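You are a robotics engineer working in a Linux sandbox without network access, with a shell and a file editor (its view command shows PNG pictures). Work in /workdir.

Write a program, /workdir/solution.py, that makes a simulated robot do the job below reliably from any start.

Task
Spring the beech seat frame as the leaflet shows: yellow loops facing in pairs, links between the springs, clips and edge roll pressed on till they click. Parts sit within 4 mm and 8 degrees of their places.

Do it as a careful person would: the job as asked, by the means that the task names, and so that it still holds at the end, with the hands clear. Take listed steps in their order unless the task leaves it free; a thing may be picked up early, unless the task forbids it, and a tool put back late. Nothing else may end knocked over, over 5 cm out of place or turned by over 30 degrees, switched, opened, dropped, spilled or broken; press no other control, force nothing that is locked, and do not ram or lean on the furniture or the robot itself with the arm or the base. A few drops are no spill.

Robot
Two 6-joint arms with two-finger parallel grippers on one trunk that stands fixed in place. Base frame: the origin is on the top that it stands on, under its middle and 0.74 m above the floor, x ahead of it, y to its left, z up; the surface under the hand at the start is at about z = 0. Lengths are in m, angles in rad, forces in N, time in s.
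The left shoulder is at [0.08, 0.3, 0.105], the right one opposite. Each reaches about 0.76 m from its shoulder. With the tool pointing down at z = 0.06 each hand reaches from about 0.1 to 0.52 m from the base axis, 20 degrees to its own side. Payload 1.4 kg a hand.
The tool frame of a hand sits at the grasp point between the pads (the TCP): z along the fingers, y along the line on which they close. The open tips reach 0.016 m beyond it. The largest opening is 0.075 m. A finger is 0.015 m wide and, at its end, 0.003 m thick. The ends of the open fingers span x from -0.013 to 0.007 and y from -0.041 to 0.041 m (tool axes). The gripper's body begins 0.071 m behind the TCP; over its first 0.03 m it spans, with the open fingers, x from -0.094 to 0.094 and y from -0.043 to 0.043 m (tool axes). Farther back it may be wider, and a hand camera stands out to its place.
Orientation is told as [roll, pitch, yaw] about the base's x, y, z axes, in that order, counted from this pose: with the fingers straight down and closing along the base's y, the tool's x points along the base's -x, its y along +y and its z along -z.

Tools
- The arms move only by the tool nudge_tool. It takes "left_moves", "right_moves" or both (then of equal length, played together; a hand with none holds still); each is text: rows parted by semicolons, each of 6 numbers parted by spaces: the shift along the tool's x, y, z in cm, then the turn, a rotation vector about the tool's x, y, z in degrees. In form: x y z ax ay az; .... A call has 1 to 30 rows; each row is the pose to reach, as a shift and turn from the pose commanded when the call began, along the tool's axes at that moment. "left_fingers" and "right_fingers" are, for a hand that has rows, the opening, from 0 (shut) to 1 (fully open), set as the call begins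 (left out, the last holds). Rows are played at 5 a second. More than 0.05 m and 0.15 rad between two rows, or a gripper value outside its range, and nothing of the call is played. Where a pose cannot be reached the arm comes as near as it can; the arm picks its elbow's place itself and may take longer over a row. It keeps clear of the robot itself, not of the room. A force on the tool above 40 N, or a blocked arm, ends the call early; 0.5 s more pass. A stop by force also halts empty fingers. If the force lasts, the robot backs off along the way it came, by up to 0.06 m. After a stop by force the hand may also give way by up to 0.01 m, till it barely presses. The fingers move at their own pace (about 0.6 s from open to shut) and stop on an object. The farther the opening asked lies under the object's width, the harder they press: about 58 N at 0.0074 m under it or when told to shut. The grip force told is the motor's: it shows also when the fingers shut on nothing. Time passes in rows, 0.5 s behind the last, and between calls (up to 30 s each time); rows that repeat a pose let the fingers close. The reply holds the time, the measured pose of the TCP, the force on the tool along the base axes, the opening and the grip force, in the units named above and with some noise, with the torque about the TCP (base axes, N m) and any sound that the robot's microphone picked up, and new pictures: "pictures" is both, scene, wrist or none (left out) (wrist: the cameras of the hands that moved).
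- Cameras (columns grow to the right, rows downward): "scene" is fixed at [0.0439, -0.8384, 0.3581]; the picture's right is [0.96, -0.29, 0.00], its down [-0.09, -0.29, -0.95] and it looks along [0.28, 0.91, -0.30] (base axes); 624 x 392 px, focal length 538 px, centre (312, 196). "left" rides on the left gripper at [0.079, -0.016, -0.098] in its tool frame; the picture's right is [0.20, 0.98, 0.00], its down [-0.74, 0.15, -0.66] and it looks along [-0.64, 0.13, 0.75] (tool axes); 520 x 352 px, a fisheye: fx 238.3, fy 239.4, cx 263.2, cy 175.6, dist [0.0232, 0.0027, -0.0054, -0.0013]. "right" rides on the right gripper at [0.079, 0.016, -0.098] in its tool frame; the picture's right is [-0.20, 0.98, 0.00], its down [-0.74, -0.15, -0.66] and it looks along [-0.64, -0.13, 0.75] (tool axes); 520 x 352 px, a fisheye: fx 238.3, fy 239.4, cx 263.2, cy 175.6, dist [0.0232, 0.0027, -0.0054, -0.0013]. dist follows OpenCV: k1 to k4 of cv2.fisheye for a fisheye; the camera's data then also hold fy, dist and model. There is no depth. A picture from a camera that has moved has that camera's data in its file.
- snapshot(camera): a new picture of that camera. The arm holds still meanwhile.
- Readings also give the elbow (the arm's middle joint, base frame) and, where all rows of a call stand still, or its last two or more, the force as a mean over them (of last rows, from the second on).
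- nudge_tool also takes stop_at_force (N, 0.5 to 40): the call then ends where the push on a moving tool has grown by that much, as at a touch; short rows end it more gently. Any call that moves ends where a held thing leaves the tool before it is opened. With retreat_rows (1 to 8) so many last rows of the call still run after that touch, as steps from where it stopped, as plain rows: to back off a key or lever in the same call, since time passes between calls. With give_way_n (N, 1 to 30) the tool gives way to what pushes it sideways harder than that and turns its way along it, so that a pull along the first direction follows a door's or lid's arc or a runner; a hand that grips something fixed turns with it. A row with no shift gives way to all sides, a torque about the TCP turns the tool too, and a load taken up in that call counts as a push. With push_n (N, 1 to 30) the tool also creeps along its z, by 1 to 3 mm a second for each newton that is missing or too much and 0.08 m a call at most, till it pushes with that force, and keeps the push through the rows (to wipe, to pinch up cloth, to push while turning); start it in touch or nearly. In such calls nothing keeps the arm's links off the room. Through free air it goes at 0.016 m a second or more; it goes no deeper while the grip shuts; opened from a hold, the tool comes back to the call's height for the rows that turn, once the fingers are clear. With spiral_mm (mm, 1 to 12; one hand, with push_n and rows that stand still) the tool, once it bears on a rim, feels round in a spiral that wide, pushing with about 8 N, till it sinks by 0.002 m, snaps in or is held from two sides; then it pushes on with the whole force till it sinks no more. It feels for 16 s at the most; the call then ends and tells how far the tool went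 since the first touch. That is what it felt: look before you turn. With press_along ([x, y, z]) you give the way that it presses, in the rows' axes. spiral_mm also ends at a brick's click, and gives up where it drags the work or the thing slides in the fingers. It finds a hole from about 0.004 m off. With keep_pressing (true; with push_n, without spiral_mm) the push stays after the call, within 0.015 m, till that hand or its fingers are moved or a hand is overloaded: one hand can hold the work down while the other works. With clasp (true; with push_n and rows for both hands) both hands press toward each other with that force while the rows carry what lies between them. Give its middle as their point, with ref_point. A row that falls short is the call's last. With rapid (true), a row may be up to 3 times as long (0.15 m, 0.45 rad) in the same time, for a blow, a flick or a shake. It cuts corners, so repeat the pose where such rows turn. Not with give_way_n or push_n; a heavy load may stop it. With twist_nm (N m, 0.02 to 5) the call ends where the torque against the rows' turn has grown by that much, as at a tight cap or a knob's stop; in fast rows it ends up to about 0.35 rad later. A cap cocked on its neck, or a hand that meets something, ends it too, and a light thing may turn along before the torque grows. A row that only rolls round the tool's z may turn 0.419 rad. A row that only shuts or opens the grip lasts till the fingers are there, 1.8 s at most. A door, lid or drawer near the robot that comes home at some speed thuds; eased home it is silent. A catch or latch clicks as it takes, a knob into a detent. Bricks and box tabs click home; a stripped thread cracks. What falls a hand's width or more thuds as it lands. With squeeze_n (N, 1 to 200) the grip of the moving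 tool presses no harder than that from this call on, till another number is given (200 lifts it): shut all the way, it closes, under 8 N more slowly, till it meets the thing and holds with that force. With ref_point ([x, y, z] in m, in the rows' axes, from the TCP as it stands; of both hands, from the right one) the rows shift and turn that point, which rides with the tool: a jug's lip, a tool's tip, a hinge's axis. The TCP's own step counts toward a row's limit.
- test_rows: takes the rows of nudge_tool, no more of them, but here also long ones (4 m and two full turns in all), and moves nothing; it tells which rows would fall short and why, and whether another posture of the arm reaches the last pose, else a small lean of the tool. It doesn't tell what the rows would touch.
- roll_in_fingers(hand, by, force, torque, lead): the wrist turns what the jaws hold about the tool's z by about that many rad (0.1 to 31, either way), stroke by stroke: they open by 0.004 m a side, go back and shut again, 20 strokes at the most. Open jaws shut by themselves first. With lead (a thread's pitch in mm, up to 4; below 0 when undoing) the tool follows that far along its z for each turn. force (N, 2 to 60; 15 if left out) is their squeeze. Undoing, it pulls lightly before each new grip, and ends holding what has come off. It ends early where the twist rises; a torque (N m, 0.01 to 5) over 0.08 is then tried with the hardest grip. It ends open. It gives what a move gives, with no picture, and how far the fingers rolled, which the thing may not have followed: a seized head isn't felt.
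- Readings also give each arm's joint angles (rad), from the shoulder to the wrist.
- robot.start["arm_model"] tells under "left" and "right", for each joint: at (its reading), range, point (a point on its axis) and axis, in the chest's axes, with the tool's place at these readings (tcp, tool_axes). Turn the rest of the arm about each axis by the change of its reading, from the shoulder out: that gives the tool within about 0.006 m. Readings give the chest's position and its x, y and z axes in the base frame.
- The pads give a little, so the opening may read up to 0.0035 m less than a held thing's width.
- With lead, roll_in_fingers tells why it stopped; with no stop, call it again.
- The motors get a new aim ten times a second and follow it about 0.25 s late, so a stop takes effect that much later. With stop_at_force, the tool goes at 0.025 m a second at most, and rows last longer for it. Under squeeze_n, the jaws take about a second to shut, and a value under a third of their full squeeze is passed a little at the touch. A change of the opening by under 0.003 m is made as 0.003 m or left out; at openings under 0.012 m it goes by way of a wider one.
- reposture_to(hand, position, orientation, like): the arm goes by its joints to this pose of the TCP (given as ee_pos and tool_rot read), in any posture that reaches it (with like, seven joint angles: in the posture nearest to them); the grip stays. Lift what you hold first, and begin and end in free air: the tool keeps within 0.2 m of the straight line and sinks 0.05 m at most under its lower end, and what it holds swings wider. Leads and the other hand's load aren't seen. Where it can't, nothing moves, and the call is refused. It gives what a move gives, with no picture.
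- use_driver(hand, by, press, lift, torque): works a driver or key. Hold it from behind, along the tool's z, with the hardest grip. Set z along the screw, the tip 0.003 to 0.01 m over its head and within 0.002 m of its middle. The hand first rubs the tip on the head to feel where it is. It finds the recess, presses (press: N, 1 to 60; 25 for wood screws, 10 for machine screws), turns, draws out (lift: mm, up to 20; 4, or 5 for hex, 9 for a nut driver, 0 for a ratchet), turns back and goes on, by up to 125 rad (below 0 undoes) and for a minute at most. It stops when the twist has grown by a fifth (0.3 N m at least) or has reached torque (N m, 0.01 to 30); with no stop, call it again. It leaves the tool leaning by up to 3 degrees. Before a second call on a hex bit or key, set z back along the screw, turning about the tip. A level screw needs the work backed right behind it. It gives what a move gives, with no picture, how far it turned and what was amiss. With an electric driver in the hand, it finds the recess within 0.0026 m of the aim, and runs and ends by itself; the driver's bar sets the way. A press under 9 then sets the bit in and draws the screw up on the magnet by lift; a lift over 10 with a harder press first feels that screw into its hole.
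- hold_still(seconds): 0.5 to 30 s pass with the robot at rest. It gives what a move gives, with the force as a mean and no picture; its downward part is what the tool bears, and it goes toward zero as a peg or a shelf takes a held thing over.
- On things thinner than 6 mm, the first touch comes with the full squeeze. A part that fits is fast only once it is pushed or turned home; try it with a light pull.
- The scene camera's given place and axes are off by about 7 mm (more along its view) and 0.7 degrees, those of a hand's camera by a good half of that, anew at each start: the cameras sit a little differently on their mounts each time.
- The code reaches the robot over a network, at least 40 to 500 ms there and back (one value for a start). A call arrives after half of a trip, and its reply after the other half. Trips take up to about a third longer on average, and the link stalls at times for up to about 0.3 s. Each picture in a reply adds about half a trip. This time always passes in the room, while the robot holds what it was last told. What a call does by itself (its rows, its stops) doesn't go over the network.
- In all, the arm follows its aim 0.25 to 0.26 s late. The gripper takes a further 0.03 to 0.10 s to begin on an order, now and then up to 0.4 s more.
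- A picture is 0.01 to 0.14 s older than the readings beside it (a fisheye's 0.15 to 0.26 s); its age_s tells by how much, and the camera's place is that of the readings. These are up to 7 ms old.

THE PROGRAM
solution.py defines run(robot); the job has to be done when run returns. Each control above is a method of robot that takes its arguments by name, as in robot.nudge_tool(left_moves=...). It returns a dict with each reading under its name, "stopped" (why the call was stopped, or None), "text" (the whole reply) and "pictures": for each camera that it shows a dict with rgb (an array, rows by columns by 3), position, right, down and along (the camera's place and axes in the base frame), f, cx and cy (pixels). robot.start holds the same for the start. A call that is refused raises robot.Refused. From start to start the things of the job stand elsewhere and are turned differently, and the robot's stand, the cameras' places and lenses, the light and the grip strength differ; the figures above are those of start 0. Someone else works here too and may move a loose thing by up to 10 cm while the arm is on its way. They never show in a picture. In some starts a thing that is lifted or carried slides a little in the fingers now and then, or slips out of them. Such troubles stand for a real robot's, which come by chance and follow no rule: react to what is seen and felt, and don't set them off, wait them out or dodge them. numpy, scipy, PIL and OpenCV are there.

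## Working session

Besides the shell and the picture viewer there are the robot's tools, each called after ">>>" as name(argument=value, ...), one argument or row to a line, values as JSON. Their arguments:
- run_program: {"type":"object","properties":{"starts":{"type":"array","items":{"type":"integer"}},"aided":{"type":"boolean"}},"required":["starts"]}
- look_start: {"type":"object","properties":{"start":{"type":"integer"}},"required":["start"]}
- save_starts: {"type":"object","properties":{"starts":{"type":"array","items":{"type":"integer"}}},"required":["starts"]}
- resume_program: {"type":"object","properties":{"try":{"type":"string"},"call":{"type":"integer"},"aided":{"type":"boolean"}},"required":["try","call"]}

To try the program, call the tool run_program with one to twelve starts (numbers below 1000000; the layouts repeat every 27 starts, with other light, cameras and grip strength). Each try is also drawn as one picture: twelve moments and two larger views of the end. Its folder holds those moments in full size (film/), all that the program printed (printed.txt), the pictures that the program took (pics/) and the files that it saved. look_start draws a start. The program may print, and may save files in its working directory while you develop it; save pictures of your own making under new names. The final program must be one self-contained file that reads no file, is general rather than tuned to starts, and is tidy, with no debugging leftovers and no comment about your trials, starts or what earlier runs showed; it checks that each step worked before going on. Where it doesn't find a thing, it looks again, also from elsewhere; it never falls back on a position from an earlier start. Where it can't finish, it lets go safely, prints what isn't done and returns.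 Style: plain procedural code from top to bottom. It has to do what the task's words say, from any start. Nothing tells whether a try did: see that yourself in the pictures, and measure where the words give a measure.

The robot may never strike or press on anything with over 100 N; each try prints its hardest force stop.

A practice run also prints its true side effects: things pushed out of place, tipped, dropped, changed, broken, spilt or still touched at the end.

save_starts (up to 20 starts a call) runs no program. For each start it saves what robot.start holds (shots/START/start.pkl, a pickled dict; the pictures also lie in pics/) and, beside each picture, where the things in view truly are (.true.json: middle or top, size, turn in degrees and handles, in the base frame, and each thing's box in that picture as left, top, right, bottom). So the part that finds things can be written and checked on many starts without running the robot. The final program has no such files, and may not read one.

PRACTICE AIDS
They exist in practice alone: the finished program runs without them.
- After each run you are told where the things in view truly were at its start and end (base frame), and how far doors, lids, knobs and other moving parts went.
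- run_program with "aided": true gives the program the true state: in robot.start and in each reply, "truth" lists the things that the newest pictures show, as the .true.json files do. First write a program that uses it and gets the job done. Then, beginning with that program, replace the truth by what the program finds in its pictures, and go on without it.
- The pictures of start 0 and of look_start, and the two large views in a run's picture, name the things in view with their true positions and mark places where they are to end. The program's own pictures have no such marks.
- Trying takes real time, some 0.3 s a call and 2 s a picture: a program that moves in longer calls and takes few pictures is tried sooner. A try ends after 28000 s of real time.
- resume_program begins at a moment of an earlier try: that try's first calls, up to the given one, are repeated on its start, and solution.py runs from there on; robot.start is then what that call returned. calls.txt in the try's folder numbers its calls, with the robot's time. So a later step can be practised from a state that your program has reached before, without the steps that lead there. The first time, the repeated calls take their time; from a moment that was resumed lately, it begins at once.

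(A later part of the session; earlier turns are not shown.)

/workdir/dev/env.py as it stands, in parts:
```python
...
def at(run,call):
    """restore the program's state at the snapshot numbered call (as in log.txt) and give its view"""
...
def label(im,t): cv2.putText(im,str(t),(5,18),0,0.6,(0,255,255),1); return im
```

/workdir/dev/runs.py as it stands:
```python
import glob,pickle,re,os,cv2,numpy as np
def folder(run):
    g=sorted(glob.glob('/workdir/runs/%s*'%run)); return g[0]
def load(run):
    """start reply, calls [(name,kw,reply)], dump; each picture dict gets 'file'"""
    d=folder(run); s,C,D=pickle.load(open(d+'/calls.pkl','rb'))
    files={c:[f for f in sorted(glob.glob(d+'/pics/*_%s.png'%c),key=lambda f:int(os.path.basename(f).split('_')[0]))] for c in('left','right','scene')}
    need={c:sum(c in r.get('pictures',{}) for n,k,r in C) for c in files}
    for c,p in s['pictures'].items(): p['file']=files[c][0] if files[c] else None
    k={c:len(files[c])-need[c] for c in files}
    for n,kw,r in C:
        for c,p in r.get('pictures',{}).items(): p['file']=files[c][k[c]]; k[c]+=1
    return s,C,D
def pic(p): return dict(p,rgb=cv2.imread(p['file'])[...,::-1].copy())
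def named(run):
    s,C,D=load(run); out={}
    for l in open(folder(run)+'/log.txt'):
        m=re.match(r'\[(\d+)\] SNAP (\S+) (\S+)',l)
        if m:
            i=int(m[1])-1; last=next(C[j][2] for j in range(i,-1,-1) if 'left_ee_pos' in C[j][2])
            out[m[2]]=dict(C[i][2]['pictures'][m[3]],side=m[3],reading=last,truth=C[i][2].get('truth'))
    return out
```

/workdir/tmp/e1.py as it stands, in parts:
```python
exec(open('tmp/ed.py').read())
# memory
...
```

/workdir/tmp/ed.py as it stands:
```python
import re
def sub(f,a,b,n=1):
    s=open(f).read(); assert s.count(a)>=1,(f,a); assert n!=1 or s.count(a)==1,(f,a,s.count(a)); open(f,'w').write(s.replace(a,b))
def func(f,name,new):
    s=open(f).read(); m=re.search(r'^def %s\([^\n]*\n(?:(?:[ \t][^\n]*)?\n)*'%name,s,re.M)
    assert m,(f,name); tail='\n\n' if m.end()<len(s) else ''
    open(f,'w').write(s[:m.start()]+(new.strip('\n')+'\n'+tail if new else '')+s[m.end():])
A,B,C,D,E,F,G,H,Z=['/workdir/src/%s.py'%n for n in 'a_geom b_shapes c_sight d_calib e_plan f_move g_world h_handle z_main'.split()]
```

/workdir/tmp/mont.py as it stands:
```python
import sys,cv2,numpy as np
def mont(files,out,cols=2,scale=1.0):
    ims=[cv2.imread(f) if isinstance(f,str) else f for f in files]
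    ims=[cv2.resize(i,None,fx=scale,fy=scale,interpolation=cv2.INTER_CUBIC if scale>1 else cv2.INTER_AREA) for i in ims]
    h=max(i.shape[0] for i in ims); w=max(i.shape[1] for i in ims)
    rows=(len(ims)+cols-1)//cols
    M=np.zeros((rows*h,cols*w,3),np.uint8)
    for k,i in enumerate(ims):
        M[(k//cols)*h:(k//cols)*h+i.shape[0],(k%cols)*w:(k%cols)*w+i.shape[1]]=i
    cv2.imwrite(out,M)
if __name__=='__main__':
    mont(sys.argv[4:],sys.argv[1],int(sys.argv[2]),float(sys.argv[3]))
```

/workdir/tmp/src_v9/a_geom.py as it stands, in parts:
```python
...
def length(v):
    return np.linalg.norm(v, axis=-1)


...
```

```bash
cd /workdir && n=$(grep -n "===== clip" runs/038_start104/log.txt | head -1 | cut -d: -f1); sed -n "$n,+150p" runs/038_start104/log.txt | grep -v "learn\|RSS\|swing" | cut -c1-150
```

```text
[234] ===== clip left cost 3.0 True width 0.016 lean -30 at [-0.  0.] [ 0.188 -0.207  0.516] [-0.093  -0.1103] 
[239] track board 0.63 373 3
[239] relocate 0.72 39 [ 0.1  0.1 -0.1  1.2 -0.3 -1. ]
[241] GRIP clip left off [-1.4  1.3  2.4 -7.3 -1.2 -0.6] width 0.0149
[244] no frame 0.58 250
[244] FIND frame
[246] no frame 0.48 330
[248] no frame 0.44 261
[252] held (0.35, 8, [-1.1, -0.0, -0.1, 0.0, -3.0, -0.0])
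[252] ALIGN depth -30.8 [ 0.8 -0.6 44.8 -3.5 -5.4 -2.8] [0. 0.]
[254] no frame 0.56 201
[254] FIND frame
[256] no frame 0.53 343
[258] no frame 0.45 268
[262] no frame 0.57 246
[262] FIND frame
[264] no frame 0.45 306
[266] no frame 0.51 307
[270] no frame 0.54 232
[270] FIND frame
[272] no frame 0.37 249
[274] no frame 0.5 307
[278] held (0.43, 10, [-1.0, -0.0, -0.1, 0.0, -3.0, 0.0])
[278] ALIGN depth -31.1 [ 1.5 -0.5 45.1 -0.4 -9.3 -4.3] [0. 0.]
[280] no frame 0.59 217
[280] FIND frame
[282] no frame 0.47 325
[284] no frame 0.44 265
[288] no frame 0.49 210
[288] FIND frame
[290] no frame 0.52 334
[292] no frame 0.51 305
[296] held (0.26, 6, [-1.1, -0.0, -0.1, -0.0, -2.7, 0.0])
[296] ALIGN depth -31.9 [ 0.7 -0.5 45.9 -2.6 -8.2  0.3] [0. 0.]
[298] held (0.43, 10, [-1.1, -0.0, -0.1, 0.0, -3.0, -0.1]) (0.58, 14, [-2.4, 0.1, 2.9, -0.8, -41.5, 0.4])
[298] ALIGN depth 0.8 [-4.7 -0.3 13.2  1.1 25.1  6.8] [0. 0.]
[300] PLACING FAILED
[303] held (0.65, 15, [-1.3, 0.4, -0.3, -1.1, -3.7, 0.5])
[303] ALIGN depth -32.7 [ 1.   0.2 46.7  2.9  1.5 -2.8] [0. 0.]
[305] no frame 0.63 298
[305] FIND frame
[308] no frame 0.4 278
[310] no frame 0.43 256
[315] held (0.52, 12, [-1.3, 0.3, -0.3, -0.8, -3.2, 0.4]) (0.62, 15, [0.1, 0.5, -2.1, -3.3, -22.0, 0.2])
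[315] ALIGN depth -32.6 [ 0.7 -0.4 46.6  4.9  3.2  1.4] [0. 0.]
[317] held (0.3, 7, [-1.3, -0.1, -0.1, 0.2, -2.4, -0.1])
[317] ALIGN depth 8.6 [ 0.1 -0.1  5.4 -0.4  3.  -4.3] [0. 0.]
[320] ===== clip left cost 2.8 True width 0.032 lean -25 at [-0. -0.] [ 0.208  0.133 -2.977] [-0.093  -0.1103] 
[324] NOT THERE clip 0.0 54
[324] GRIP FAILED
[324] SEARCH clip [0.2082 0.1328] True
[334] TEXT ["right hand out of reach, approached as far as the arm can: row 21 (row 21: the arm would meet the robot's body; short by 0.014 m and 0.0 
[338] TEXT ["right hand out of reach, approached as far as the arm can: row 1 (row 1: the arm would meet the robot's body; short by 0.032 m and 0.0 ra
[339] FALLEN clip 0.59 0.42 [-0.0946 -0.0813  0.012 ] [ 0.  0. -1.] 1.57
[370] ===== clip left cost 1.3 True width 0.032 lean 20 at [0. 0.] [ 0.236 -0.182  0.517] [0.093  0.1103] 
[374] track board 0.32 189 1
[374] FIND board
[378] track board 0.8 379 2
[378] GRIP FAILED
[378] ===== clip right cost 1.6 True width 0.032 lean 20 at [0. 0.] [ 0.211 -0.248  0.512] [-0.031  -0.1103] 
[381] track board 0.88 369 2
[381] relocate 1.0 57 [-0.  -0.1 -0.1  1.3 -0.4 -0.2]
[383] GRIP clip right off [-0.3  0.6 -0.1 -2.8  2.   0.9] width 0.031
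[387] held (0.78, 43, [-0.4, -0.1, 0.0, 0.4, 4.4, 0.3])
[387] ALIGN depth -25.4 [ 0.4  2.  39.4 20.9 -4.5 -1.3] [0. 0.]
[389] held (0.8, 32, [-0.5, 0.1, 0.0, 0.1, 1.7, -0.4])
[389] ALIGN depth 9.3 [ 0.3 -0.1  4.7 -2.6  3.5  5.3] [0. 0.]
[391] TEXT ['heard: snap'] None
[391] PRESS 22 [-0.48, 0.88, 19.16] z 45.7
[392] EASED [1.2, 0.3, 1.8] z 51.8
[394] ===== clip left cost 1.0 True width 0.032 lean 15 at [0. 0.] [ 0.168 -0.17   0.512] [0.093  0.1103] 
[401] track board 0.27 158 5
[401] FIND board
[406] track board 0.77 317 3
[406] GRIP FAILED
[406] ===== clip left cost 1.0 True width 0.016 lean 15 at [ 0. -0.] [ 0.165 -0.168  0.514] [0.093  0.1103] 
[411] track board 0.35 248 3
[411] FIND board
[416] track board 0.8 337 0
[416] GRIP FAILED
[416] ===== clip left cost 1.3 True width 0.016 lean -10 at [-0.  0.] [ 0.165 -0.167  0.513] [-0.093   0.1103] 
[421] track board 0.48 251 3
[421] NOT THERE clip 0.25 56
[421] GRIP FAILED
[421] SEARCH clip [ 0.1647 -0.1701] True
[430] FALLEN clip 0.63 0.84 [ 0.1645 -0.1683  0.02  ] [0. 0. 1.] 0.51
```

```bash
cd /workdir && cat src/c_sight.py; head -30 runs/038_start104/log.txt | cut -c1-130; cat tmp/w6.py
```

```text
# ---------------------------------------------------------------- pictures

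def ramp(value, low, high):
    return np.clip((value - low) / (high - low), 0, 1)


def colour_classes(rgb):
    """How much each pixel is of each material, judged against the green of the table."""
    logs = np.log(cv2.GaussianBlur(rgb, (0, 0), 0.7) + 4)
    hue = np.dstack([logs[..., 0] - logs[..., 1], logs[..., 2] - logs[..., 1], logs[..., 1]])
    green = np.array([-0.19, -0.17, 4.7])
    for spread in (0.13, 0.08, 0.06):
        table = (length(hue[..., :2] - green[:2]) < spread) & (hue[..., 2] > 3.6)
        if table.sum() > 500:
            green = np.median(hue[table], axis=0)
    red, blue, light = np.moveaxis(hue - green, -1, 0).astype(np.float32)
    lit = ramp(light, -1.5, -1.1)
    warm = ramp(red - blue, 0.15, 0.4)
    table = ramp(np.hypot(red, blue), 0.2, 0.08) * lit
    lemon = -blue - 1.2 * red
    yellow = ramp(lemon, -0.2, 0.0) * ramp(red, 0.05, 0.2) * ramp(light + 2.5 * np.maximum(lemon, 0), -0.3, 0.0)
    scarlet = ramp(red + 0.5 * blue, 0.45, 0.75)
    sky = ramp(blue - red, 0.03, 0.18) * ramp(blue, 0.08, 0.2) * lit
    steel = cv2.GaussianBlur(np.where(yellow > 0.5, 0.3, np.maximum(blue, -0.2) - 0.16 * light), (0, 0), 0.8)
    streak = cv2.morphologyEx(steel, cv2.MORPH_TOPHAT, cv2.getStructuringElement(cv2.MORPH_ELLIPSE, (15, 15)))
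    white = ramp(red - blue + 0.15 * light, 0.42, 0.17) * ramp(red + blue, 0.1, 0.22) * (1 - sky) * ramp(light, -1.1, -0.7)
    return dict(table=table, yellow=yellow, red=scarlet, blue=sky, dark=ramp(light, -0.05, -0.5),
                wood=warm * (1 - scarlet) * (1 - yellow) * lit, white=white,
                wire=ramp(streak, 0.02, 0.08) * ramp(light - 2 * yellow, 0.3, 0), streak=cv2.GaussianBlur(streak, (0, 0), 1),
                hole=ramp(light, 0.2, -0.5))


def camera_pose(picture):
    pose = shift(*picture['position'])
    u, _, vt = np.linalg.svd(np.array([picture['right'], picture['down'], picture['along']]).T)
    pose[:3, :3] = u @ vt
    return pose


def make_view(picture, camera):
    colours = {name: share.astype(np.float16) for name, share in colour_classes(picture['rgb'].astype(np.float32)).items()}
    return dict(camera=camera, rgb=picture['rgb'], colours=colours, dist=np.array(picture['dist']),
                focal=np.array([picture['f'], picture['fy']]), centre=np.array([picture['cx'], picture['cy']]))


def project(view, points):
    local = (points - view['camera'][:3, 3]) @ view['camera'][:3, :3]
    radius = np.maximum(np.hypot(local[..., 0], local[..., 1]), 1e-9)
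    angle = np.arctan2(radius, local[..., 2])
    square = np.minimum(angle, 1.25) ** 2
    bent = angle * (1 + square * np.polyval(view['dist'][::-1], square))
    return local[..., :2] * (bent / radius)[..., None] * view['focal'] + view['centre']


def sample(image, pixels):
    pixels = pixels.astype(np.float32)
    return cv2.remap(image.astype(np.float32), pixels[..., 0], pixels[..., 1], cv2.INTER_LINEAR)


# ---------------------------------------------------------------- outlines

def rim(view, corners, spacing=2.5):
    """Points along the silhouette of a convex piece, and their tangents."""
    rays = unit(corners - view['camera'][:3, 3])
    ahead = unit(rays.mean(0))
    across = unit(np.cross(view['camera'][:3, 1], ahead))
    plane = np.c_[rays @ across, rays @ np.cross(ahead, across)] / np.maximum(rays @ ahead, 0.01)[:, None]
    order = cv2.convexHull(plane.astype(np.float32), returnPoints=False)[:, 0]
    order = np.r_[order, order[0]]
    arc = np.r_[0, np.cumsum(length(np.diff(rays[order], axis=0)))]
    count = max(8, int(arc[-1] * view['focal'][0] / spacing))
    stops = (np.arange(count) + 0.5) * arc[-1] / count
    leg = np.searchsorted(arc, stops) - 1
    tangents = corners[order[leg + 1]] - corners[order[leg]]
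    share = (stops - arc[leg]) / (arc[leg + 1] - arc[leg])
    return corners[order[leg]] + tangents * share[:, None], unit(tangents)


def paint(mask, view, shape, pose):
    """Mark the pixels that a shape covers."""
    for corners in shape.get('pieces', ()):
        loop = project(view, rim(view, apply(pose, corners), 2.0)[0])
        cv2.fillPoly(mask, [np.round(loop * 16).astype(np.int32)], 1, shift=4)
    if 'line' in shape:
        line = apply(pose, shape['line'])
        thick = int(2 * WIRE * view['focal'][0] / length(line - view['camera'][:3, 3]).min() + 1)
        cv2.polylines(mask, [np.round(project(view, line) * 16).astype(np.int32)], False, 1, min(thick, 30), shift=4)
    return mask


def blank(view):
    return np.zeros(view['rgb'].shape[:2], np.uint8)


def blind_spot(view, tool, width):
    """Pixels outside the lens's circle or taken up by the hand."""
    rows, columns = np.indices(view['rgb'].shape[:2])
    mask = (np.hypot(columns - view['centre'][0], rows - view['centre'][1]) > 1.07 * view['focal'][0]).astype(np.uint8)
    return paint(paint(mask, view, GRIPPER_BODY, tool), view, finger_shape(width), tool)


def clear_pixels(view, covers=()):
    """Where neither the lens's rim, the hand, nor one of the given things is in the way."""
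    mask = view['blind'].copy()
    for shape, pose in covers:
        paint(mask, view, shape, pose)
    return 1 - cv2.dilate(mask, np.ones((5, 5), np.uint8))


def edge_model(view, shape, pose, clear, reach):
    """Visible edge points of a shape: place, pixel, outward normal and material. Holes are left out while the search is wide."""
    groups = []
    if 'line' in shape:
        line = apply(pose, shape['line'])
        groups.append(((line, unit(np.gradient(line, axis=0))), 'streak'))
    groups += [(rim(view, apply(pose, corners)), shape['colour']) for corners in shape.get('pieces', ())]
    groups += [(rim(view, apply(pose, corners), 1.8), colour) for corners, colour in shape.get('details', ())
               if colour != 'hole' or reach <= 4]
    points = np.concatenate([edge[0] for edge, _ in groups])
    tangents = np.concatenate([edge[1] for edge, _ in groups])
    colours = np.concatenate([[colour] * len(edge[0]) for edge, colour in groups])
    pixels = project(view, points)
    along = unit(project(view, points + 1e-5 * tangents) - pixels)
    normals = np.c_[along[:, 1], -along[:, 0]]
    keep = sample(clear, pixels[None])[0] > 0.9
    if len(shape.get('pieces', ())) > 1:
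        own = paint(blank(view), view, shape, pose)
        keep &= (sample(own, (pixels + 1.7 * normals)[None])[0] < 0.3) | (colours != shape['colour'])
    return points[keep], pixels[keep], normals[keep], colours[keep]


def find_edges(view, pixels, normals, colours, reach, clear):
    """Offset along each normal to where the material ends, or to the middle of a wire, and how plain that is."""
    steps = np.arange(-reach - 2, reach + 2.1, 0.5)
    probes = pixels[:, None] + normals[:, None] * steps[:, None]
    profile = sample(view['rgb'], probes)
    material = np.zeros(probes.shape[:2], np.float32)
    for colour in set(colours):
        material[colours == colour] = sample(view['colours'][colour], probes[colours == colour])
    slope = length(profile[:, 5:-3] - profile[:, 3:-5])
    drop = np.clip(material[:, :-8] - material[:, 8:], 0, 1)
    wire = colours == 'streak'
    slope[wire], drop[wire] = 200 * material[wire, 4:-4], ramp(material[wire, 4:-4], 0.03, 0.12)
    drop *= sample(clear, probes)[:, 4:-4]
    steps = steps[4:-4]
    peaks = (slope[:, 1:-1] >= slope[:, :-2]) & (slope[:, 1:-1] >= slope[:, 2:])
    plain = (np.minimum(slope / 15, 1) * drop)[:, 1:-1] * peaks
    best = np.argmax(plain * np.sqrt(slope[:, 1:-1]) / (1 + (steps[1:-1] / reach) ** 2), axis=1)
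    rows = np.arange(len(best))
    before, at, after = (slope[rows, best + k] for k in range(3))
    offset = steps[best + 1] + 0.25 * np.clip((after - before) / np.maximum(2 * at - before - after, 1e-3), -1, 1)
    return offset, ramp(plain[rows, best], 0.12, 0.4)


def fit(views, shape, guess, spread, covers=(), reaches=(9, 6, 4, 3, 2, 2), about=None):
    """Refine a pose on the shape's edges.

    spread holds the guess's uncertainty (three shifts, three turns) in the axes of the pose 'about'.
    Returns the pose, how many edge points were expected and seen, their ratio, and the covariance in those axes.
    """
    about = guess if about is None else about
    local, spread = inv(about) @ guess, np.array(spread)
    clears = [clear_pixels(view, covers) for view in views]
    nudges = [from_vector(1e-5 * row) for row in np.eye(6)]
    change = np.zeros(6)
    for reach in reaches:
        base = about @ from_vector(change)
        slopes, offsets, weights = [], [], []
        for view, clear in zip(views, clears):
            points, pixels, normals, colours = edge_model(view, shape, base @ local, clear, reach)
            if len(points) < 3:
                continue
            offset, weight = find_edges(view, pixels, normals, colours, reach, clear)
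            moved = np.array([project(view, apply(base @ nudge @ inv(base), points)) for nudge in nudges])
            slopes.append(np.einsum('knd,nd->nk', moved - pixels, normals) / 1e-5 * spread)
            offsets.append(offset)
            weights.append(weight)
        if not slopes:
            return dict(pose=guess, expected=0, seen=0, share=0.0, covariance=np.diag(spread ** 2))
        slopes, offsets, weights = (np.concatenate(x) for x in (slopes, offsets, weights))
        step = np.zeros(6)
        for scale in np.geomspace(reach / 1.5, reach / 5, 4):
            weight = weights / (1 + ((offsets - slopes @ step) / scale) ** 2) / max(1.0, reach / 3) ** 2
            information = slopes.T * weight @ slopes + np.eye(6)
            step = np.linalg.solve(information, slopes.T * weight @ offsets - change / spread)
        change = to_vector(from_vector(change) @ from_vector(step * spread))
    seen = np.sum((np.abs(offsets - slopes @ step) < 1.0) & (weights > 0.3))
    return dict(pose=about @ from_vector(change) @ local, expected=len(offsets), seen=seen, share=seen / len(offsets),
                covariance=np.linalg.inv(information) * np.outer(spread, spread))


# ---------------------------------------------------------------- searching

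CELL, MAP_CORNER = 0.003, np.array([-0.1, -0.81])
MAP_POINTS = MAP_CORNER + CELL * np.stack(np.meshgrid(np.arange(300), np.arange(540)), axis=-1)
RANDOM = np.random.default_rng(0)


def evidence(view, colour):
    """1 where a colour shows, -1 where another does, 0 where the picture tells nothing."""
    return (2 * view['colours'][colour].astype(np.float32) - 1) * (1 - view['blind'])


def overhead(view, colour, height):
    """The evidence for a colour on a level plane, as a map."""
    return sample(evidence(view, colour), project(view, np.dstack([MAP_POINTS, np.full(MAP_POINTS.shape[:2], height)])))


def patches(view, colour, height, area):
    """Middles of the patches of a colour on a level plane that are larger than an area."""
    _, _, stats, middles = cv2.connectedComponentsWithStats((overhead(view, colour, height) > 0).astype(np.uint8))
    return MAP_CORNER + CELL * middles[1:][stats[1:, cv2.CC_STAT_AREA] * CELL ** 2 > area]


def spots(view, shape):
    return patches(view, shape['key'][0], shape['key'][1][2], shape['area'])


def overlap(view, shape, pose):
    """How well a shape's silhouette and the patch of its colour there cover each other, up to 1."""
    own = paint(blank(view), view, shape, pose)
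    near = cv2.dilate(own, np.ones((13, 13), np.uint8)) > view['blind']
    shown = view['colours'][shape['colour']][near].astype(float)
    return np.minimum(shown, own[near]).sum() / (np.maximum(shown, own[near]).sum() + 20)


def best_match(view, shape, spot):
    """The level pose near a spot that agrees best with a shape's marks, and its score up to 1."""
    images = {colour: cv2.GaussianBlur(evidence(view, colour), (0, 0), 0.7) for colour in shape['marks']}
    key, scatter = np.array(shape['key'][1]) * (1, 1, 0), np.array([shape['scatter'], shape['scatter'], 0.2])
    tries = np.c_[spot + scatter[:2] * RANDOM.normal(size=(1500, 2)), RANDOM.uniform(-np.pi, np.pi, 1500)]
    for shrink in (0.5, 0.25, 0.12, 0.06, 0.03):
        heading, scores = np.exp(1j * tries[:, 2:]), 0
        for colour, marks in shape['marks'].items():
            places = (marks - key)[:, :2] @ (1, 1j) * heading + tries[:, :1] + 1j * tries[:, 1:2]
            points = np.dstack([places.real, places.imag, np.broadcast_to(marks[:, 2], places.shape)])
            scores = scores + sample(images[colour], project(view, points)).mean(1) / len(images)
        best = tries[np.argsort(-scores)[:25]]
        tries = np.r_[best, np.repeat(best, 20, axis=0) + shrink * scatter * RANDOM.normal(size=(500, 3))]
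    return flat(*best[0]) @ shift(*-key), scores.max()
[0] mount left 0.98 [ 0.0187  2.0705 -6.1611  3.6208 -0.1856 -2.337 ]
[0] RSS ['126072', '53212']
[1] mount right 0.93 [-2.6217  2.9501  0.9652 -2.3547  1.2381  0.5263]
[22] learn left chi 0.3 share 0.77 137
[22] learn right chi 1.9 share 0.87 190
[22] no frame 0.48 234
[22] learn right chi 12.2 share 0.85 349
[22] no frame 0.21 120
[22] no frame 0.0 0
[22] no frame 0.59 383
[22] no frame 0.0 0
[22] no frame 0.6 160
[22] no frame 0.0 0
[22] swing tight [ 6.6 23.5  1.6  5.6 21.8  1.5  6.2 15.6  1.8]
[25] no frame 0.25 162
[27] learn left chi 7.1 share 0.70 516
[29] learn left chi 1.0 share 0.64 469
[30] swing tight [ 4.1 15.4 11.7  3.5 14.8 11.2  1.5 10.9  7. ]
[33] learn right chi 6.8 share 0.97 662
[33] swing 2
[35] learn right chi 9.1 share 0.95 679
[37] learn right chi 10.4 share 0.92 639
[37]   found spring [ 0.341  0.503 -0.031] 0.34
[37]   found link [ 0.381 -0.242 -0.961] 0.99
[37]   found link [ 0.339 -0.109 -1.257] 0.9
[37]   found link [ 0.585 -0.122 -2.052] 0.85
[37]   found link [ 0.501 -0.171  1.841] 0.85
[37]   found edge roll [ 0.377 -0.038 -3.138] 0.99
[37]   found board [ 0.201 -0.173  0.524]
[37] SEARCH spring [0.3408 0.5027] False
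exec(open('/workdir/dev/env.py').read())
# w6.py run:call ... : overlay of the belief
ims=[]; s=float(os.environ.get('S',1.5)); crop=eval(os.environ.get('CROP','(0,0,520,290)'))
log=lambda *a:None
for a in sys.argv[1:]:
    r,cs=a.split(':')
    for c in cs.split(','):
        v=at(r,int(c)); it=[]
        if os.environ.get('OV','1')=='1':
            it=[(FRAME,frame_pose(),things())]+[(p['shape'],where(p)) for p in PARTS if p['rest']==v['side']]
        ims.append(label(draw(v,it,s=s,crop=crop),'%s %d'%(r,v['call'])))
mont(ims,'tmp/m.png',int(os.environ.get('COLS',2)),1)
```

```bash
cd /workdir && S=1.3 CROP="(0,0,520,352)" python3 tmp/w6.py 038_start104:27,33,246,248,401,411
```

```text
(no output)
```

View /workdir/tmp/m.png

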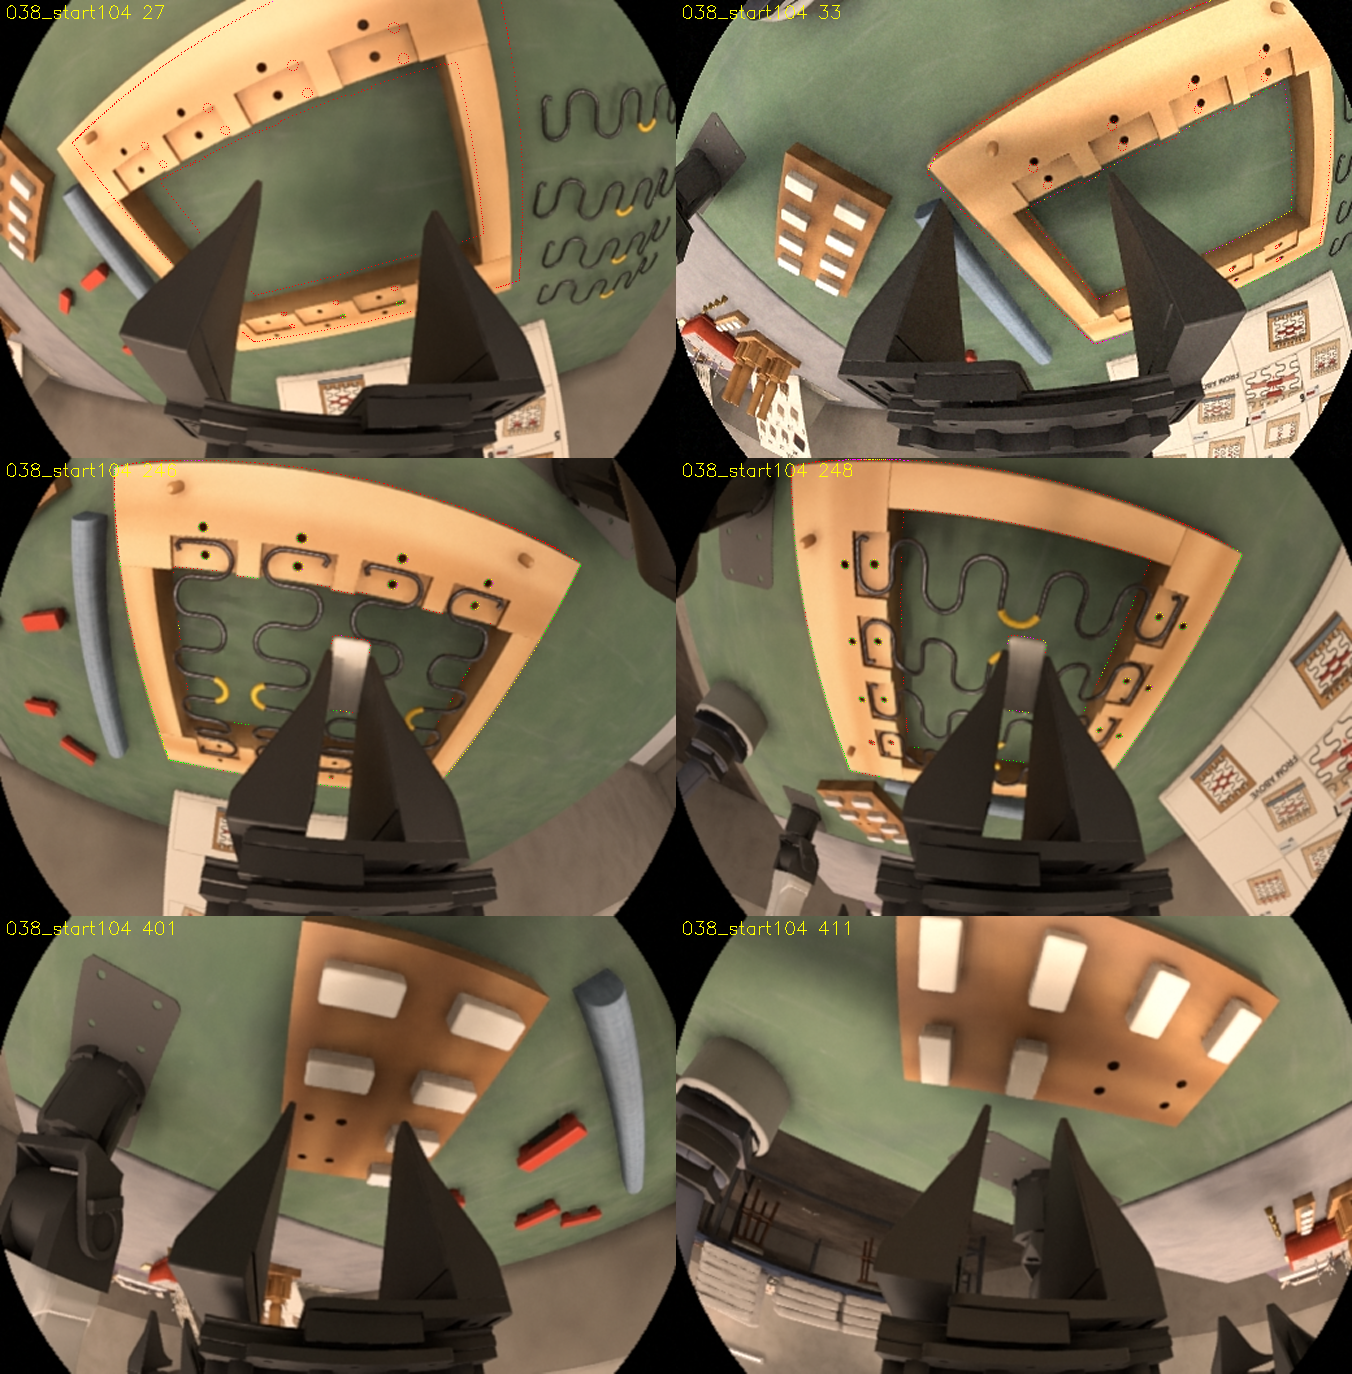

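```bash
cd /workdir && cat > tmp/x2.py <<'E'
exec(open('/workdir/dev/env.py').read())
log=lambda *a:None
ims=[]
def ref(rgb):
    logs = np.log(cv2.GaussianBlur(rgb.astype(np.float32), (0, 0), 0.7) + 4)
    hue = np.dstack([logs[..., 0] - logs[..., 1], logs[..., 2] - logs[..., 1], logs[..., 1]])
    green = np.array([-0.19, -0.17, 4.7])
    for spread in (0.13, 0.08, 0.06):
        table = (length(hue[..., :2] - green[:2]) < spread) & (hue[..., 2] > 3.6)
        if table.sum() > 500: green = np.median(hue[table], axis=0)
    return green,hue
for a in sys.argv[1:]:
    r,cs=a.split(':')
    for c in cs.split(','):
        v=at(r,int(c)); g,h=ref(v['rgb']); print(c,g)
        ims.append(v['rgb'][...,::-1].copy())
        for k in os.environ.get('K','table,wood,red,white').split(','): ims.append(label(cv2.cvtColor((v['colours'][k].astype(float)*255).astype(np.uint8),cv2.COLOR_GRAY2BGR),k))
mont(ims,'tmp/m.png',5,0.55)
E
python3 tmp/x2.py 038_start104:27,33,246,248,401,411
```

```text
27 [-0.19 -0.17  4.7 ]
33 [-0.09 -0.24  4.9 ]
246 [-0.19 -0.17  4.7 ]
248 [-0.19 -0.17  4.7 ]
401 [-0.19 -0.17  4.7 ]
411 [-0.19 -0.17  4.7 ]
```

View /workdir/tmp/m.png

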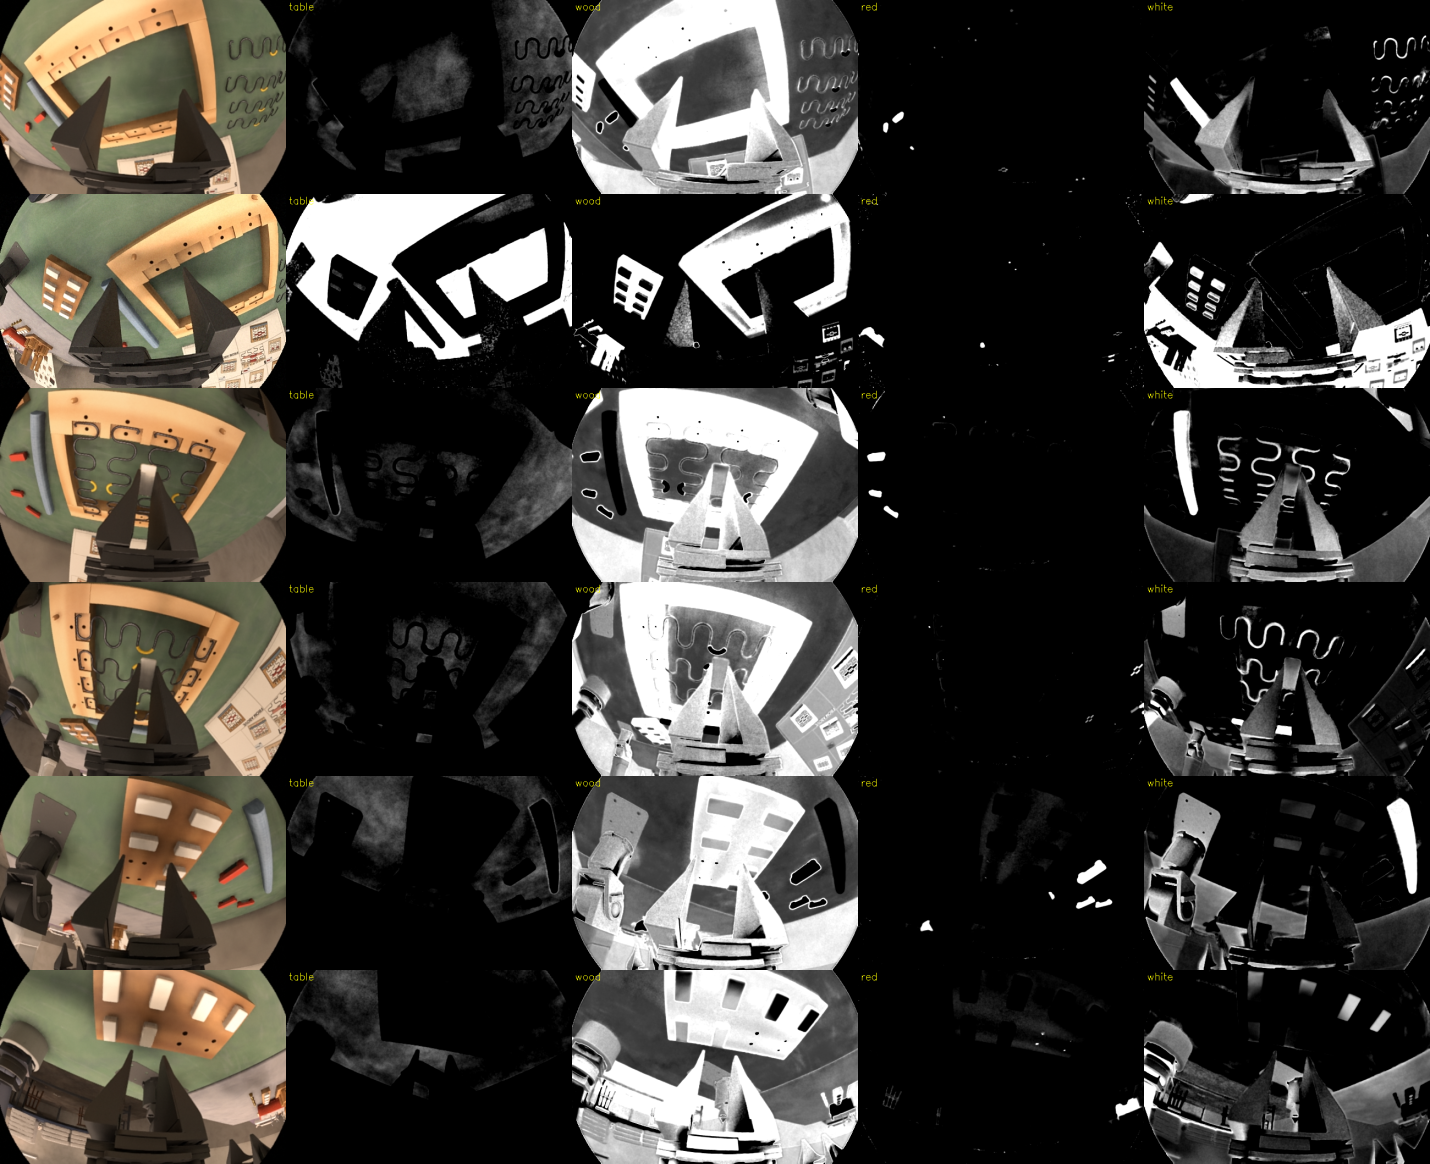

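>>> save_starts(
  starts=[5000,5001,5002,5003,5004,5005,5006,5007,5008,5009,5010,5011,5012,5013,5014,5015,5016,5017,5018,5019],
)

```text
shots/5000: start.pkl, pics/000_scene.true.json, pics/000_right.true.json, pics/000_left.true.json
shots/5001: start.pkl, pics/000_scene.true.json, pics/000_right.true.json, pics/000_left.true.json
shots/5002: start.pkl, pics/000_scene.true.json, pics/000_right.true.json, pics/000_left.true.json
shots/5003: start.pkl, pics/000_scene.true.json, pics/000_right.true.json, pics/000_left.true.json
shots/5004: start.pkl, pics/000_scene.true.json, pics/000_right.true.json, pics/000_left.true.json
shots/5005: start.pkl, pics/000_scene.true.json, pics/000_right.true.json, pics/000_left.true.json
shots/5006: start.pkl, pics/000_scene.true.json, pics/000_right.true.json, pics/000_left.true.json
shots/5007: start.pkl, pics/000_scene.true.json, pics/000_right.true.json, pics/000_left.true.json
shots/5008: start.pkl, pics/000_scene.true.json, pics/000_right.true.json, pics/000_left.true.json
shots/5009: start.pkl, pics/000_scene.true.json, pics/000_right.true.json, pics/000_left.true.json
shots/5010: start.pkl, pics/000_scene.true.json, pics/000_right.true.json, pics/000_left.true.json
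shots/5011: start.pkl, pics/000_scene.true.json, pics/000_right.true.json, pics/000_left.true.json
shots/5012: start.pkl, pics/000_scene.true.json, pics/000_right.true.json, pics/000_left.true.json
shots/5013: start.pkl, pics/000_scene.true.json, pics/000_right.true.json, pics/000_left.true.json
shots/5014: start.pkl, pics/000_scene.true.json, pics/000_right.true.json, pics/000_left.true.json
shots/5015: start.pkl, pics/000_scene.true.json, pics/000_right.true.json, pics/000_left.true.json
shots/5016: start.pkl, pics/000_scene.true.json, pics/000_right.true.json, pics/000_left.true.json
shots/5017: start.pkl, pics/000_scene.true.json, pics/000_right.true.json, pics/000_left.true.json
shots/5018: start.pkl, pics/000_scene.true.json, pics/000_right.true.json, pics/000_left.true.json
shots/5019: start.pkl, pics/000_scene.true.json, pics/000_right.true.json, pics/000_left.true.json
```

```bash
cd /workdir && cat > tmp/x3.py <<'E'
import glob,cv2,numpy as np,os,pickle
def hue_of(rgb):
    logs = np.log(cv2.GaussianBlur(rgb.astype(np.float32), (0, 0), 0.7) + 4)
    return np.dstack([logs[..., 0] - logs[..., 1], logs[..., 2] - logs[..., 1], logs[..., 1]])
def ref(hue):
    t=(hue[...,0]+hue[...,1]<-0.2)&(hue[...,0]<0.06)&(hue[...,1]<0.06)&(hue[...,2]>3.6)
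    if t.sum()<500: return None
    green=np.median(hue[t],axis=0)
    for spread in (0.13, 0.08, 0.06):
        table = (np.linalg.norm(hue[..., :2] - green[:2],axis=-1) < spread) & (hue[..., 2] > 3.6)
        if table.sum() > 500: green = np.median(hue[table], axis=0)
    return np.r_[green,table.sum()]
seen={}
for d in sorted(glob.glob('runs/0[2-3]*')):
    seen[int(d.split('start')[1])]=d
out=[]
for s,d in sorted(seen.items()):
    for c in('left','right'):
        fs=sorted(glob.glob(d+'/pics/*_%s.png'%c))[:40:4]
        R=[];sat=[]
        for f in fs:
            im=cv2.imread(f)[...,::-1]; r=ref(hue_of(im)); sat.append((im[...,0]>=253).mean())
            if r is not None: R.append(r)
        if len(R)>2:
            R=np.array(R); out.append((s,c,*np.median(R,0),*R.std(0)[:3],R[:,3].min(),len(fs)-len(R),max(sat)))
pickle.dump(out,open('tmp/x3.pkl','wb'))
A=np.array([o[2:] for o in out],float); np.set_printoptions(precision=3,suppress=True,linewidth=200)
print(len(A)); print(np.percentile(A,[0,2,10,50,90,98,100],axis=0))
for k in np.argsort(-np.hypot(A[:,0]+.19,A[:,1]+.17))[:10]: print(out[k][:2],A[k])
print('sat'); 
for k in np.argsort(-A[:,-1])[:6]: print(out[k][:2],A[k])
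print('dark')
for k in np.argsort(A[:,2])[:4]: print(out[k][:2],A[k])
E
python3 tmp/x3.py
```

```text
206
[[   -0.279    -0.282     4.21  42717.        0.001     0.001     0.032  9533.        0.        0.   ]
 [   -0.26     -0.245     4.525 46788.6       0.002     0.002     0.038 11000.7       0.        0.   ]
 [   -0.229    -0.216     4.616 50569.        0.003     0.002     0.046 13265.        0.        0.   ]
 [   -0.184    -0.166     4.76  58601.25      0.005     0.004     0.069 31258.        0.        0.021]
 [   -0.138    -0.126     4.91  64820.5       0.008     0.005     0.102 49426.        0.        0.146]
 [   -0.111    -0.098     5.004 71879.8       0.01      0.006     0.128 52576.9       0.        0.211]
 [   -0.042    -0.069     5.146 81639.5       0.013     0.007     0.155 61119.        0.        0.253]]
(104, 'left') [   -0.042    -0.282     4.759 64456.        0.005     0.003     0.045 51427.        0.        0.16 ]
(83, 'right') [   -0.075    -0.262     4.593 58242.5       0.004     0.005     0.113 24068.        0.        0.007]
(104, 'right') [   -0.085    -0.239     4.921 47556.        0.003     0.004     0.093 13479.        0.        0.052]
(6, 'right') [   -0.115    -0.26      4.658 58298.        0.003     0.002     0.068 14464.        0.        0.004]
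(67, 'right') [   -0.251    -0.071     4.842 47708.        0.005     0.004     0.106 19755.        0.        0.036]
(108, 'right') [   -0.236    -0.069     4.787 46739.        0.003     0.003     0.107 18955.        0.        0.02 ]
(106, 'right') [   -0.279    -0.108     4.592 46386.5       0.004     0.003     0.069 25742.        0.        0.   ]
(40, 'left') [   -0.124    -0.253     4.627 53961.        0.004     0.002     0.077 40475.        0.        0.009]
(52, 'right') [   -0.116    -0.243     4.791 51624.        0.004     0.003     0.087 24523.        0.        0.093]
(39, 'right') [   -0.132    -0.245     4.812 53033.        0.002     0.002     0.121 13717.        0.        0.031]
sat
(103, 'left') [   -0.14     -0.202     4.973 58290.        0.006     0.004     0.035 48221.        0.        0.253]
(45, 'left') [   -0.255    -0.143     5.045 59466.5       0.01      0.006     0.057 44721.        0.        0.232]
(29, 'left') [   -0.235    -0.115     4.953 57678.        0.005     0.004     0.042 42284.        0.        0.226]
(95, 'right') [   -0.221    -0.134     5.027 49264.5       0.008     0.004     0.093 27766.        0.        0.213]
(110, 'right') [   -0.127    -0.241     4.908 59812.        0.004     0.004     0.078 21753.        0.        0.211]
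(58, 'left') [   -0.14     -0.205     4.964 63428.        0.003     0.004     0.061 52531.        0.        0.208]
dark
(22, 'right') [   -0.215    -0.131     4.21  58779.5       0.004     0.004     0.076 21866.        0.        0.   ]
(97, 'right') [   -0.21     -0.144     4.366 53717.        0.004     0.003     0.061 18162.        0.        0.   ]
(32, 'right') [   -0.261    -0.163     4.471 56178.5       0.006     0.005     0.098 20618.        0.        0.   ]
(83, 'left') [   -0.167    -0.197     4.496 58705.        0.004     0.004     0.059 51414.        0.        0.   ]
```

```bash
cd /workdir && python3 - <<'E'
exec(open('tmp/ed.py').read())
sub(C,"""    green = np.array([-0.19, -0.17, 4.7])
    for spread in (0.13, 0.08, 0.06):
        table = (length(hue[..., :2] - green[:2]) < spread) & (hue[..., 2] > 3.6)
        if table.sum() > 500:
            green = np.median(hue[table], axis=0)
""","""    green, bright = np.array([-0.19, -0.17, 4.7]), hue[hue[..., 2] > 3.6]
    table = bright[(bright[:, :2].sum(1) < -0.2) & (bright[:, :2].max(1) < 0.06)]
    for spread in (0.1, 0.06, 0):
        if len(table) > 500:
            green = np.median(table, axis=0)
        table = bright[length(bright[:, :2] - green[:2]) < spread]
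""")
E
cat > tmp/x4.py <<'E'
import glob,re,numpy as np,pickle
X={(o[0],o[1]):o[2:] for o in pickle.load(open('tmp/x3.pkl','rb'))}
rows=[]
for d in sorted(glob.glob('runs/0*')):
    n=int(d[5:8])
    if n<25 or n in(26,30,31,32,34,35,36): continue
    s=int(d.split('start')[1]); t=open(d+'/log.txt').read()
    for c in('left','right'):
        sh=[float(x) for x in re.findall(r'learn %s chi \S+ share (\S+)'%c,t)]
        if len(sh)>8: rows.append((np.percentile(sh,20),np.median(sh),min(sh),len(sh),d[5:],c,np.round(X.get((s,c),[0]*10),2)[[0,1,2,9]],len(re.findall('FIND frame',t))))
rows.sort(key=lambda r:r[0])
for r in rows[:16]: print('%.2f %.2f %.2f'%r[:3],*r[3:])
print(np.percentile([r[0] for r in rows],[5,25,50,75]))
E
python3 tmp/x4.py
n=$(grep -n "===== link" runs/038_start101/log.txt | head -1 | cut -d: -f1); sed -n "$n,+105p" runs/038_start101/log.txt | grep -v "learn\|RSS\|swing" | cut -c1-170
```

```text
0.68 0.73 0.63 247 038_start104 left [-0.04 -0.28  4.76  0.16] 173
0.69 0.81 0.65 53 038_start103 left [-0.14 -0.2   4.97  0.25] 15
0.69 0.84 0.63 31 038_start103 right [-0.12 -0.21  5.    0.2 ] 15
0.78 0.92 0.68 24 025_start38 left [-0.19 -0.16  4.55  0.01] 5
0.80 0.89 0.75 10 028_start61 right [-0.17 -0.18  4.84  0.03] 5
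0.81 0.96 0.74 12 033_start71 right [-0.18 -0.2   4.82  0.  ] 5
0.81 0.97 0.71 37 029_start110 right [-0.13 -0.24  4.91  0.21] 5
0.82 0.96 0.65 41 037_start93 left [-0.16 -0.17  4.9   0.16] 5
0.82 0.95 0.67 31 037_start95 left [-0.17 -0.18  4.94  0.17] 5
0.82 0.95 0.64 38 029_start59 right [-0.24 -0.1   4.7   0.01] 9
0.83 0.97 0.63 33 025_start35 left [-0.16 -0.23  4.83  0.08] 6
0.83 0.93 0.69 9 029_start64 right [-0.2  -0.16  4.85  0.01] 5
0.83 0.93 0.71 11 038_start100 right [-0.19 -0.1   4.71  0.  ] 5
0.83 0.94 0.71 34 037_start86 left [-0.17 -0.17  4.75  0.13] 5
0.84 0.93 0.73 10 025_start47 right [0 0 0 0] 5
0.84 0.92 0.70 11 027_start44 right [-0.18 -0.17  4.76  0.02] 5
[0.8204 0.89   0.926  0.95  ]
[269] ===== link left cost 0.4 True width 0.018 lean 15 at [-0.  0.] [ 0.413 -0.061 -0.812] [-0.062  0.   ] 
[273] track link 0.0 0 0
[273] GRIP FAILED
[277]   sure link [ 0.43  -0.223  1.207] 1 0.98 0.98
[277]   sure link [ 0.342 -0.084 -1.714] 1 0.71 0.72
[277]   sure link [ 0.496 -0.119  0.904] 8 0.43 0.93
[279]   sure link [ 0.34  -0.085  1.458] 2 0.74 0.77
[279]   sure link [ 0.43  -0.223 -1.93 ] 1 0.7 1.0
[279] SEARCH link [ 0.4134 -0.0614] False
[281]   sure link [ 0.43  -0.224  1.204] 1 1.0 1.0
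[281]   found link [ 0.382 -0.12  -1.32 ] 0.68
[283]   sure link [ 0.342 -0.084  1.46 ] 2 0.75 0.88
[283]   sure link [ 0.502 -0.123 -1.855] 7 0.69 0.98
[285]   sure link [ 0.431 -0.221 -1.937] 2 0.96 0.96
[285]   sure link [ 0.504 -0.122 -1.87 ] 2 0.84 1.0
[285]   sure link [ 0.386 -0.123  1.815] 5 0.76 0.77
[285]   sure link [ 0.341 -0.085  1.468] 1 0.69 0.73
[285] ===== link left cost 1.1 True width 0.018 lean 25 at [-0.  0.] [ 0.386 -0.123 -1.327] [0.062 0.   ] 
[290] track link 0.73 64 1
[292] GRIP link left off [ 2.8 -0.4  2.8  5.7  8.8 -5.5] width 0.0
[294] GRIP FAILED
[294] ===== link right cost 1.7 True width 0.018 lean -25 at [-0.  0.] [ 0.388 -0.124 -1.317] [0.062 0.   ] 
[299] track link 0.6 53 6
[299] GRIP FAILED
[301]   sure link [ 0.342 -0.083 -1.677] 2 0.86 0.95
[301]   sure link [ 0.502 -0.121 -1.864] 2 0.69 0.98
[303]   sure link [ 0.431 -0.221  1.202] 0 0.99 0.99
[303]   sure link [ 0.504 -0.123 -1.873] 2 0.81 1.0
[303]   sure link [ 0.387 -0.123  1.826] 1 0.8 0.81
[303]   sure link [ 0.341 -0.084  1.457] 2 0.66 0.72
[303] ===== link left cost 2.1 True width 0.018 lean 25 at [-0.  0.] [ 0.387 -0.123 -1.315] [0.062 0.   ] 
[308] track link 0.77 66 1
[310] GRIP link left off [-0.8 -0.2 -0.5  1.8  2.3  1.6] width 0.0167
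[314] held (0.46, 23, [-0.4, -0.2, -0.0, -0.3, -0.9, -2.0]) (0.58, 29, [-2.6, -0.4, -0.3, 5.9, -88.2, 5.5])
[314] ALIGN depth -17.1 [-0.2 -0.4 25.9 -5.6 -1.  -2.4] [0. 0.]
[316] held (0.47, 24, [-0.0, -0.3, -0.0, -1.3, -9.0, -4.9]) (0.64, 32, [-2.7, -0.5, -0.3, 5.3, -97.6, 7.5])
[316] ALIGN depth 6.9 [  1.4  -0.4   1.9  -4.6 -13.5   7.2] [0. 0.]
[316] CENTRE [-1.4  0.2 -1.9]
[317] CENTRE [-0.6  1.7 -1.8]
[318] CENTRE [-0.9  1.1 -1.3]
[319] CENTRE [ 0.1  0.3 -1.4]
[323] relocate 0.69 61 [  0.2   0.2   0.5   2.2 -20.3  -0.9]
[323] ===== link left cost 0.3 True width 0.018 lean 10 at [ 0. -0.] [ 0.341 -0.084  1.457] [-0.062  0.   ] 
[328] track link 0.97 84 4
[330] GRIP link left off [ 0.4  0.6 -1.5  3.4 -3.7  2.1] width 0.017
[334] held (0.98, 53, [-0.7, 0.1, 0.2, -0.2, 6.1, 2.4])
[334] ALIGN depth -15.1 [ -0.2   1.   23.9  -2.1 -10.7  -3.4] [0. 0.]
[336] held (0.87, 47, [-0.5, 0.1, 0.1, 0.2, 1.0, 3.6])
[336] ALIGN depth 7.6 [ 0.   0.3  1.2 -0.2  7.7 -2.4] [0. 0.]
[336] CENTRE [-0.   0.3 -1.2]
[339] relocate 0.87 76 [  1.    0.7  -1.2   5.2 -18.5   2. ]
[339] FIND frame
[343] relocate 0.95 41 [-1.  -0.2 -0.5  2.6 -0.6  1.1]
[343] relocate 0.59 16 [ -1.1  -1.    1.1   0.3  -9.8 -11.5]
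[343] REOPENED link [0.062 0.   ]
[343] ===== link left cost 0.0 True width 0.018 lean -0 at [-0.  0.] [0.251 0.201 0.118] [0.062 0.   ] 
[345] relocate 0.89 82 [-0.1  1.2 -1.4  9.9 -5.1  1.5]
[347] GRIP link left off [-0.3 -0.5  0.3  0.   0.1  1.2] width 0.017
[350] held (0.75, 42, [0.1, -0.3, 0.2, -0.0, -4.9, 2.0])
[350] ALIGN depth -15.9 [-1.4  0.  24.7  3.7 -6.8 -8.8] [0. 0.]
[352] held (0.8, 45, [0.4, -0.1, -0.1, 0.9, -8.7, -1.4])
[352] ALIGN depth 6.0 [-0.1 -0.1  2.8 -4.3 -5.8  4.8] [0. 0.]
[352] CENTRE [ 0.1  0.1 -2.8]
[353] CENTRE [-0.   0.3 -2.5]
[354] CENTRE [-0.2 -0.  -2.3]
[355] CENTRE [-0.1 -0.5 -2.8]
[359] relocate 0.82 77 [ 0.1  0.3 -1.1  9.1 -9.3  3.7]
[359] ===== link right cost 3.1 False width 0.018 lean 15 at [ 0. -0.] [ 0.504 -0.123 -1.873] [ 0.     -0.0245] 
[365] track link 0.97 85 1
[367] GRIP link right off [ 2.4 -0.6  3.  -6.1  2.9  2.3] width 0.0167
[370] held (1.0, 54, [-1.5, 0.3, 0.2, 0.7, 4.8, 6.1])
[373] ===== link left cost 0.1 True width 0.018 lean 5 at [-0.  0.] [ 0.308 -0.066 -1.153] [ 0.     -0.0245] 
[380] track link 0.92 71 7
[382] GRIP link left off [-0.6  0.2 -0.2 -1.5  0.7 -2.8] width 0.017
[385] held (0.96, 52, [1.0, 0.0, 0.2, 1.1, 5.1, 1.2])
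[385] ALIGN depth -15.6 [-1.8 -1.1 24.4  0.3  7.5 -6.1] [0. 0.]
[387] held (0.95, 52, [1.0, 0.1, 0.3, -0.1, 4.1, 0.7])
[387] ALIGN depth 7.1 [ 0.3  0.7  1.7 -0.2 -6.2  2.2] [0. 0.]
[387] CENTRE [-0.2 -0.7 -1.7]
[388] CENTRE [-0.8  1.1  0.4]
[389] CENTRE [ 0.8 -0.5  0.1]
[392] relocate 0.92 79 [ 0.2 -0.5  0.  -4.1 -0.8 -0.8]
```

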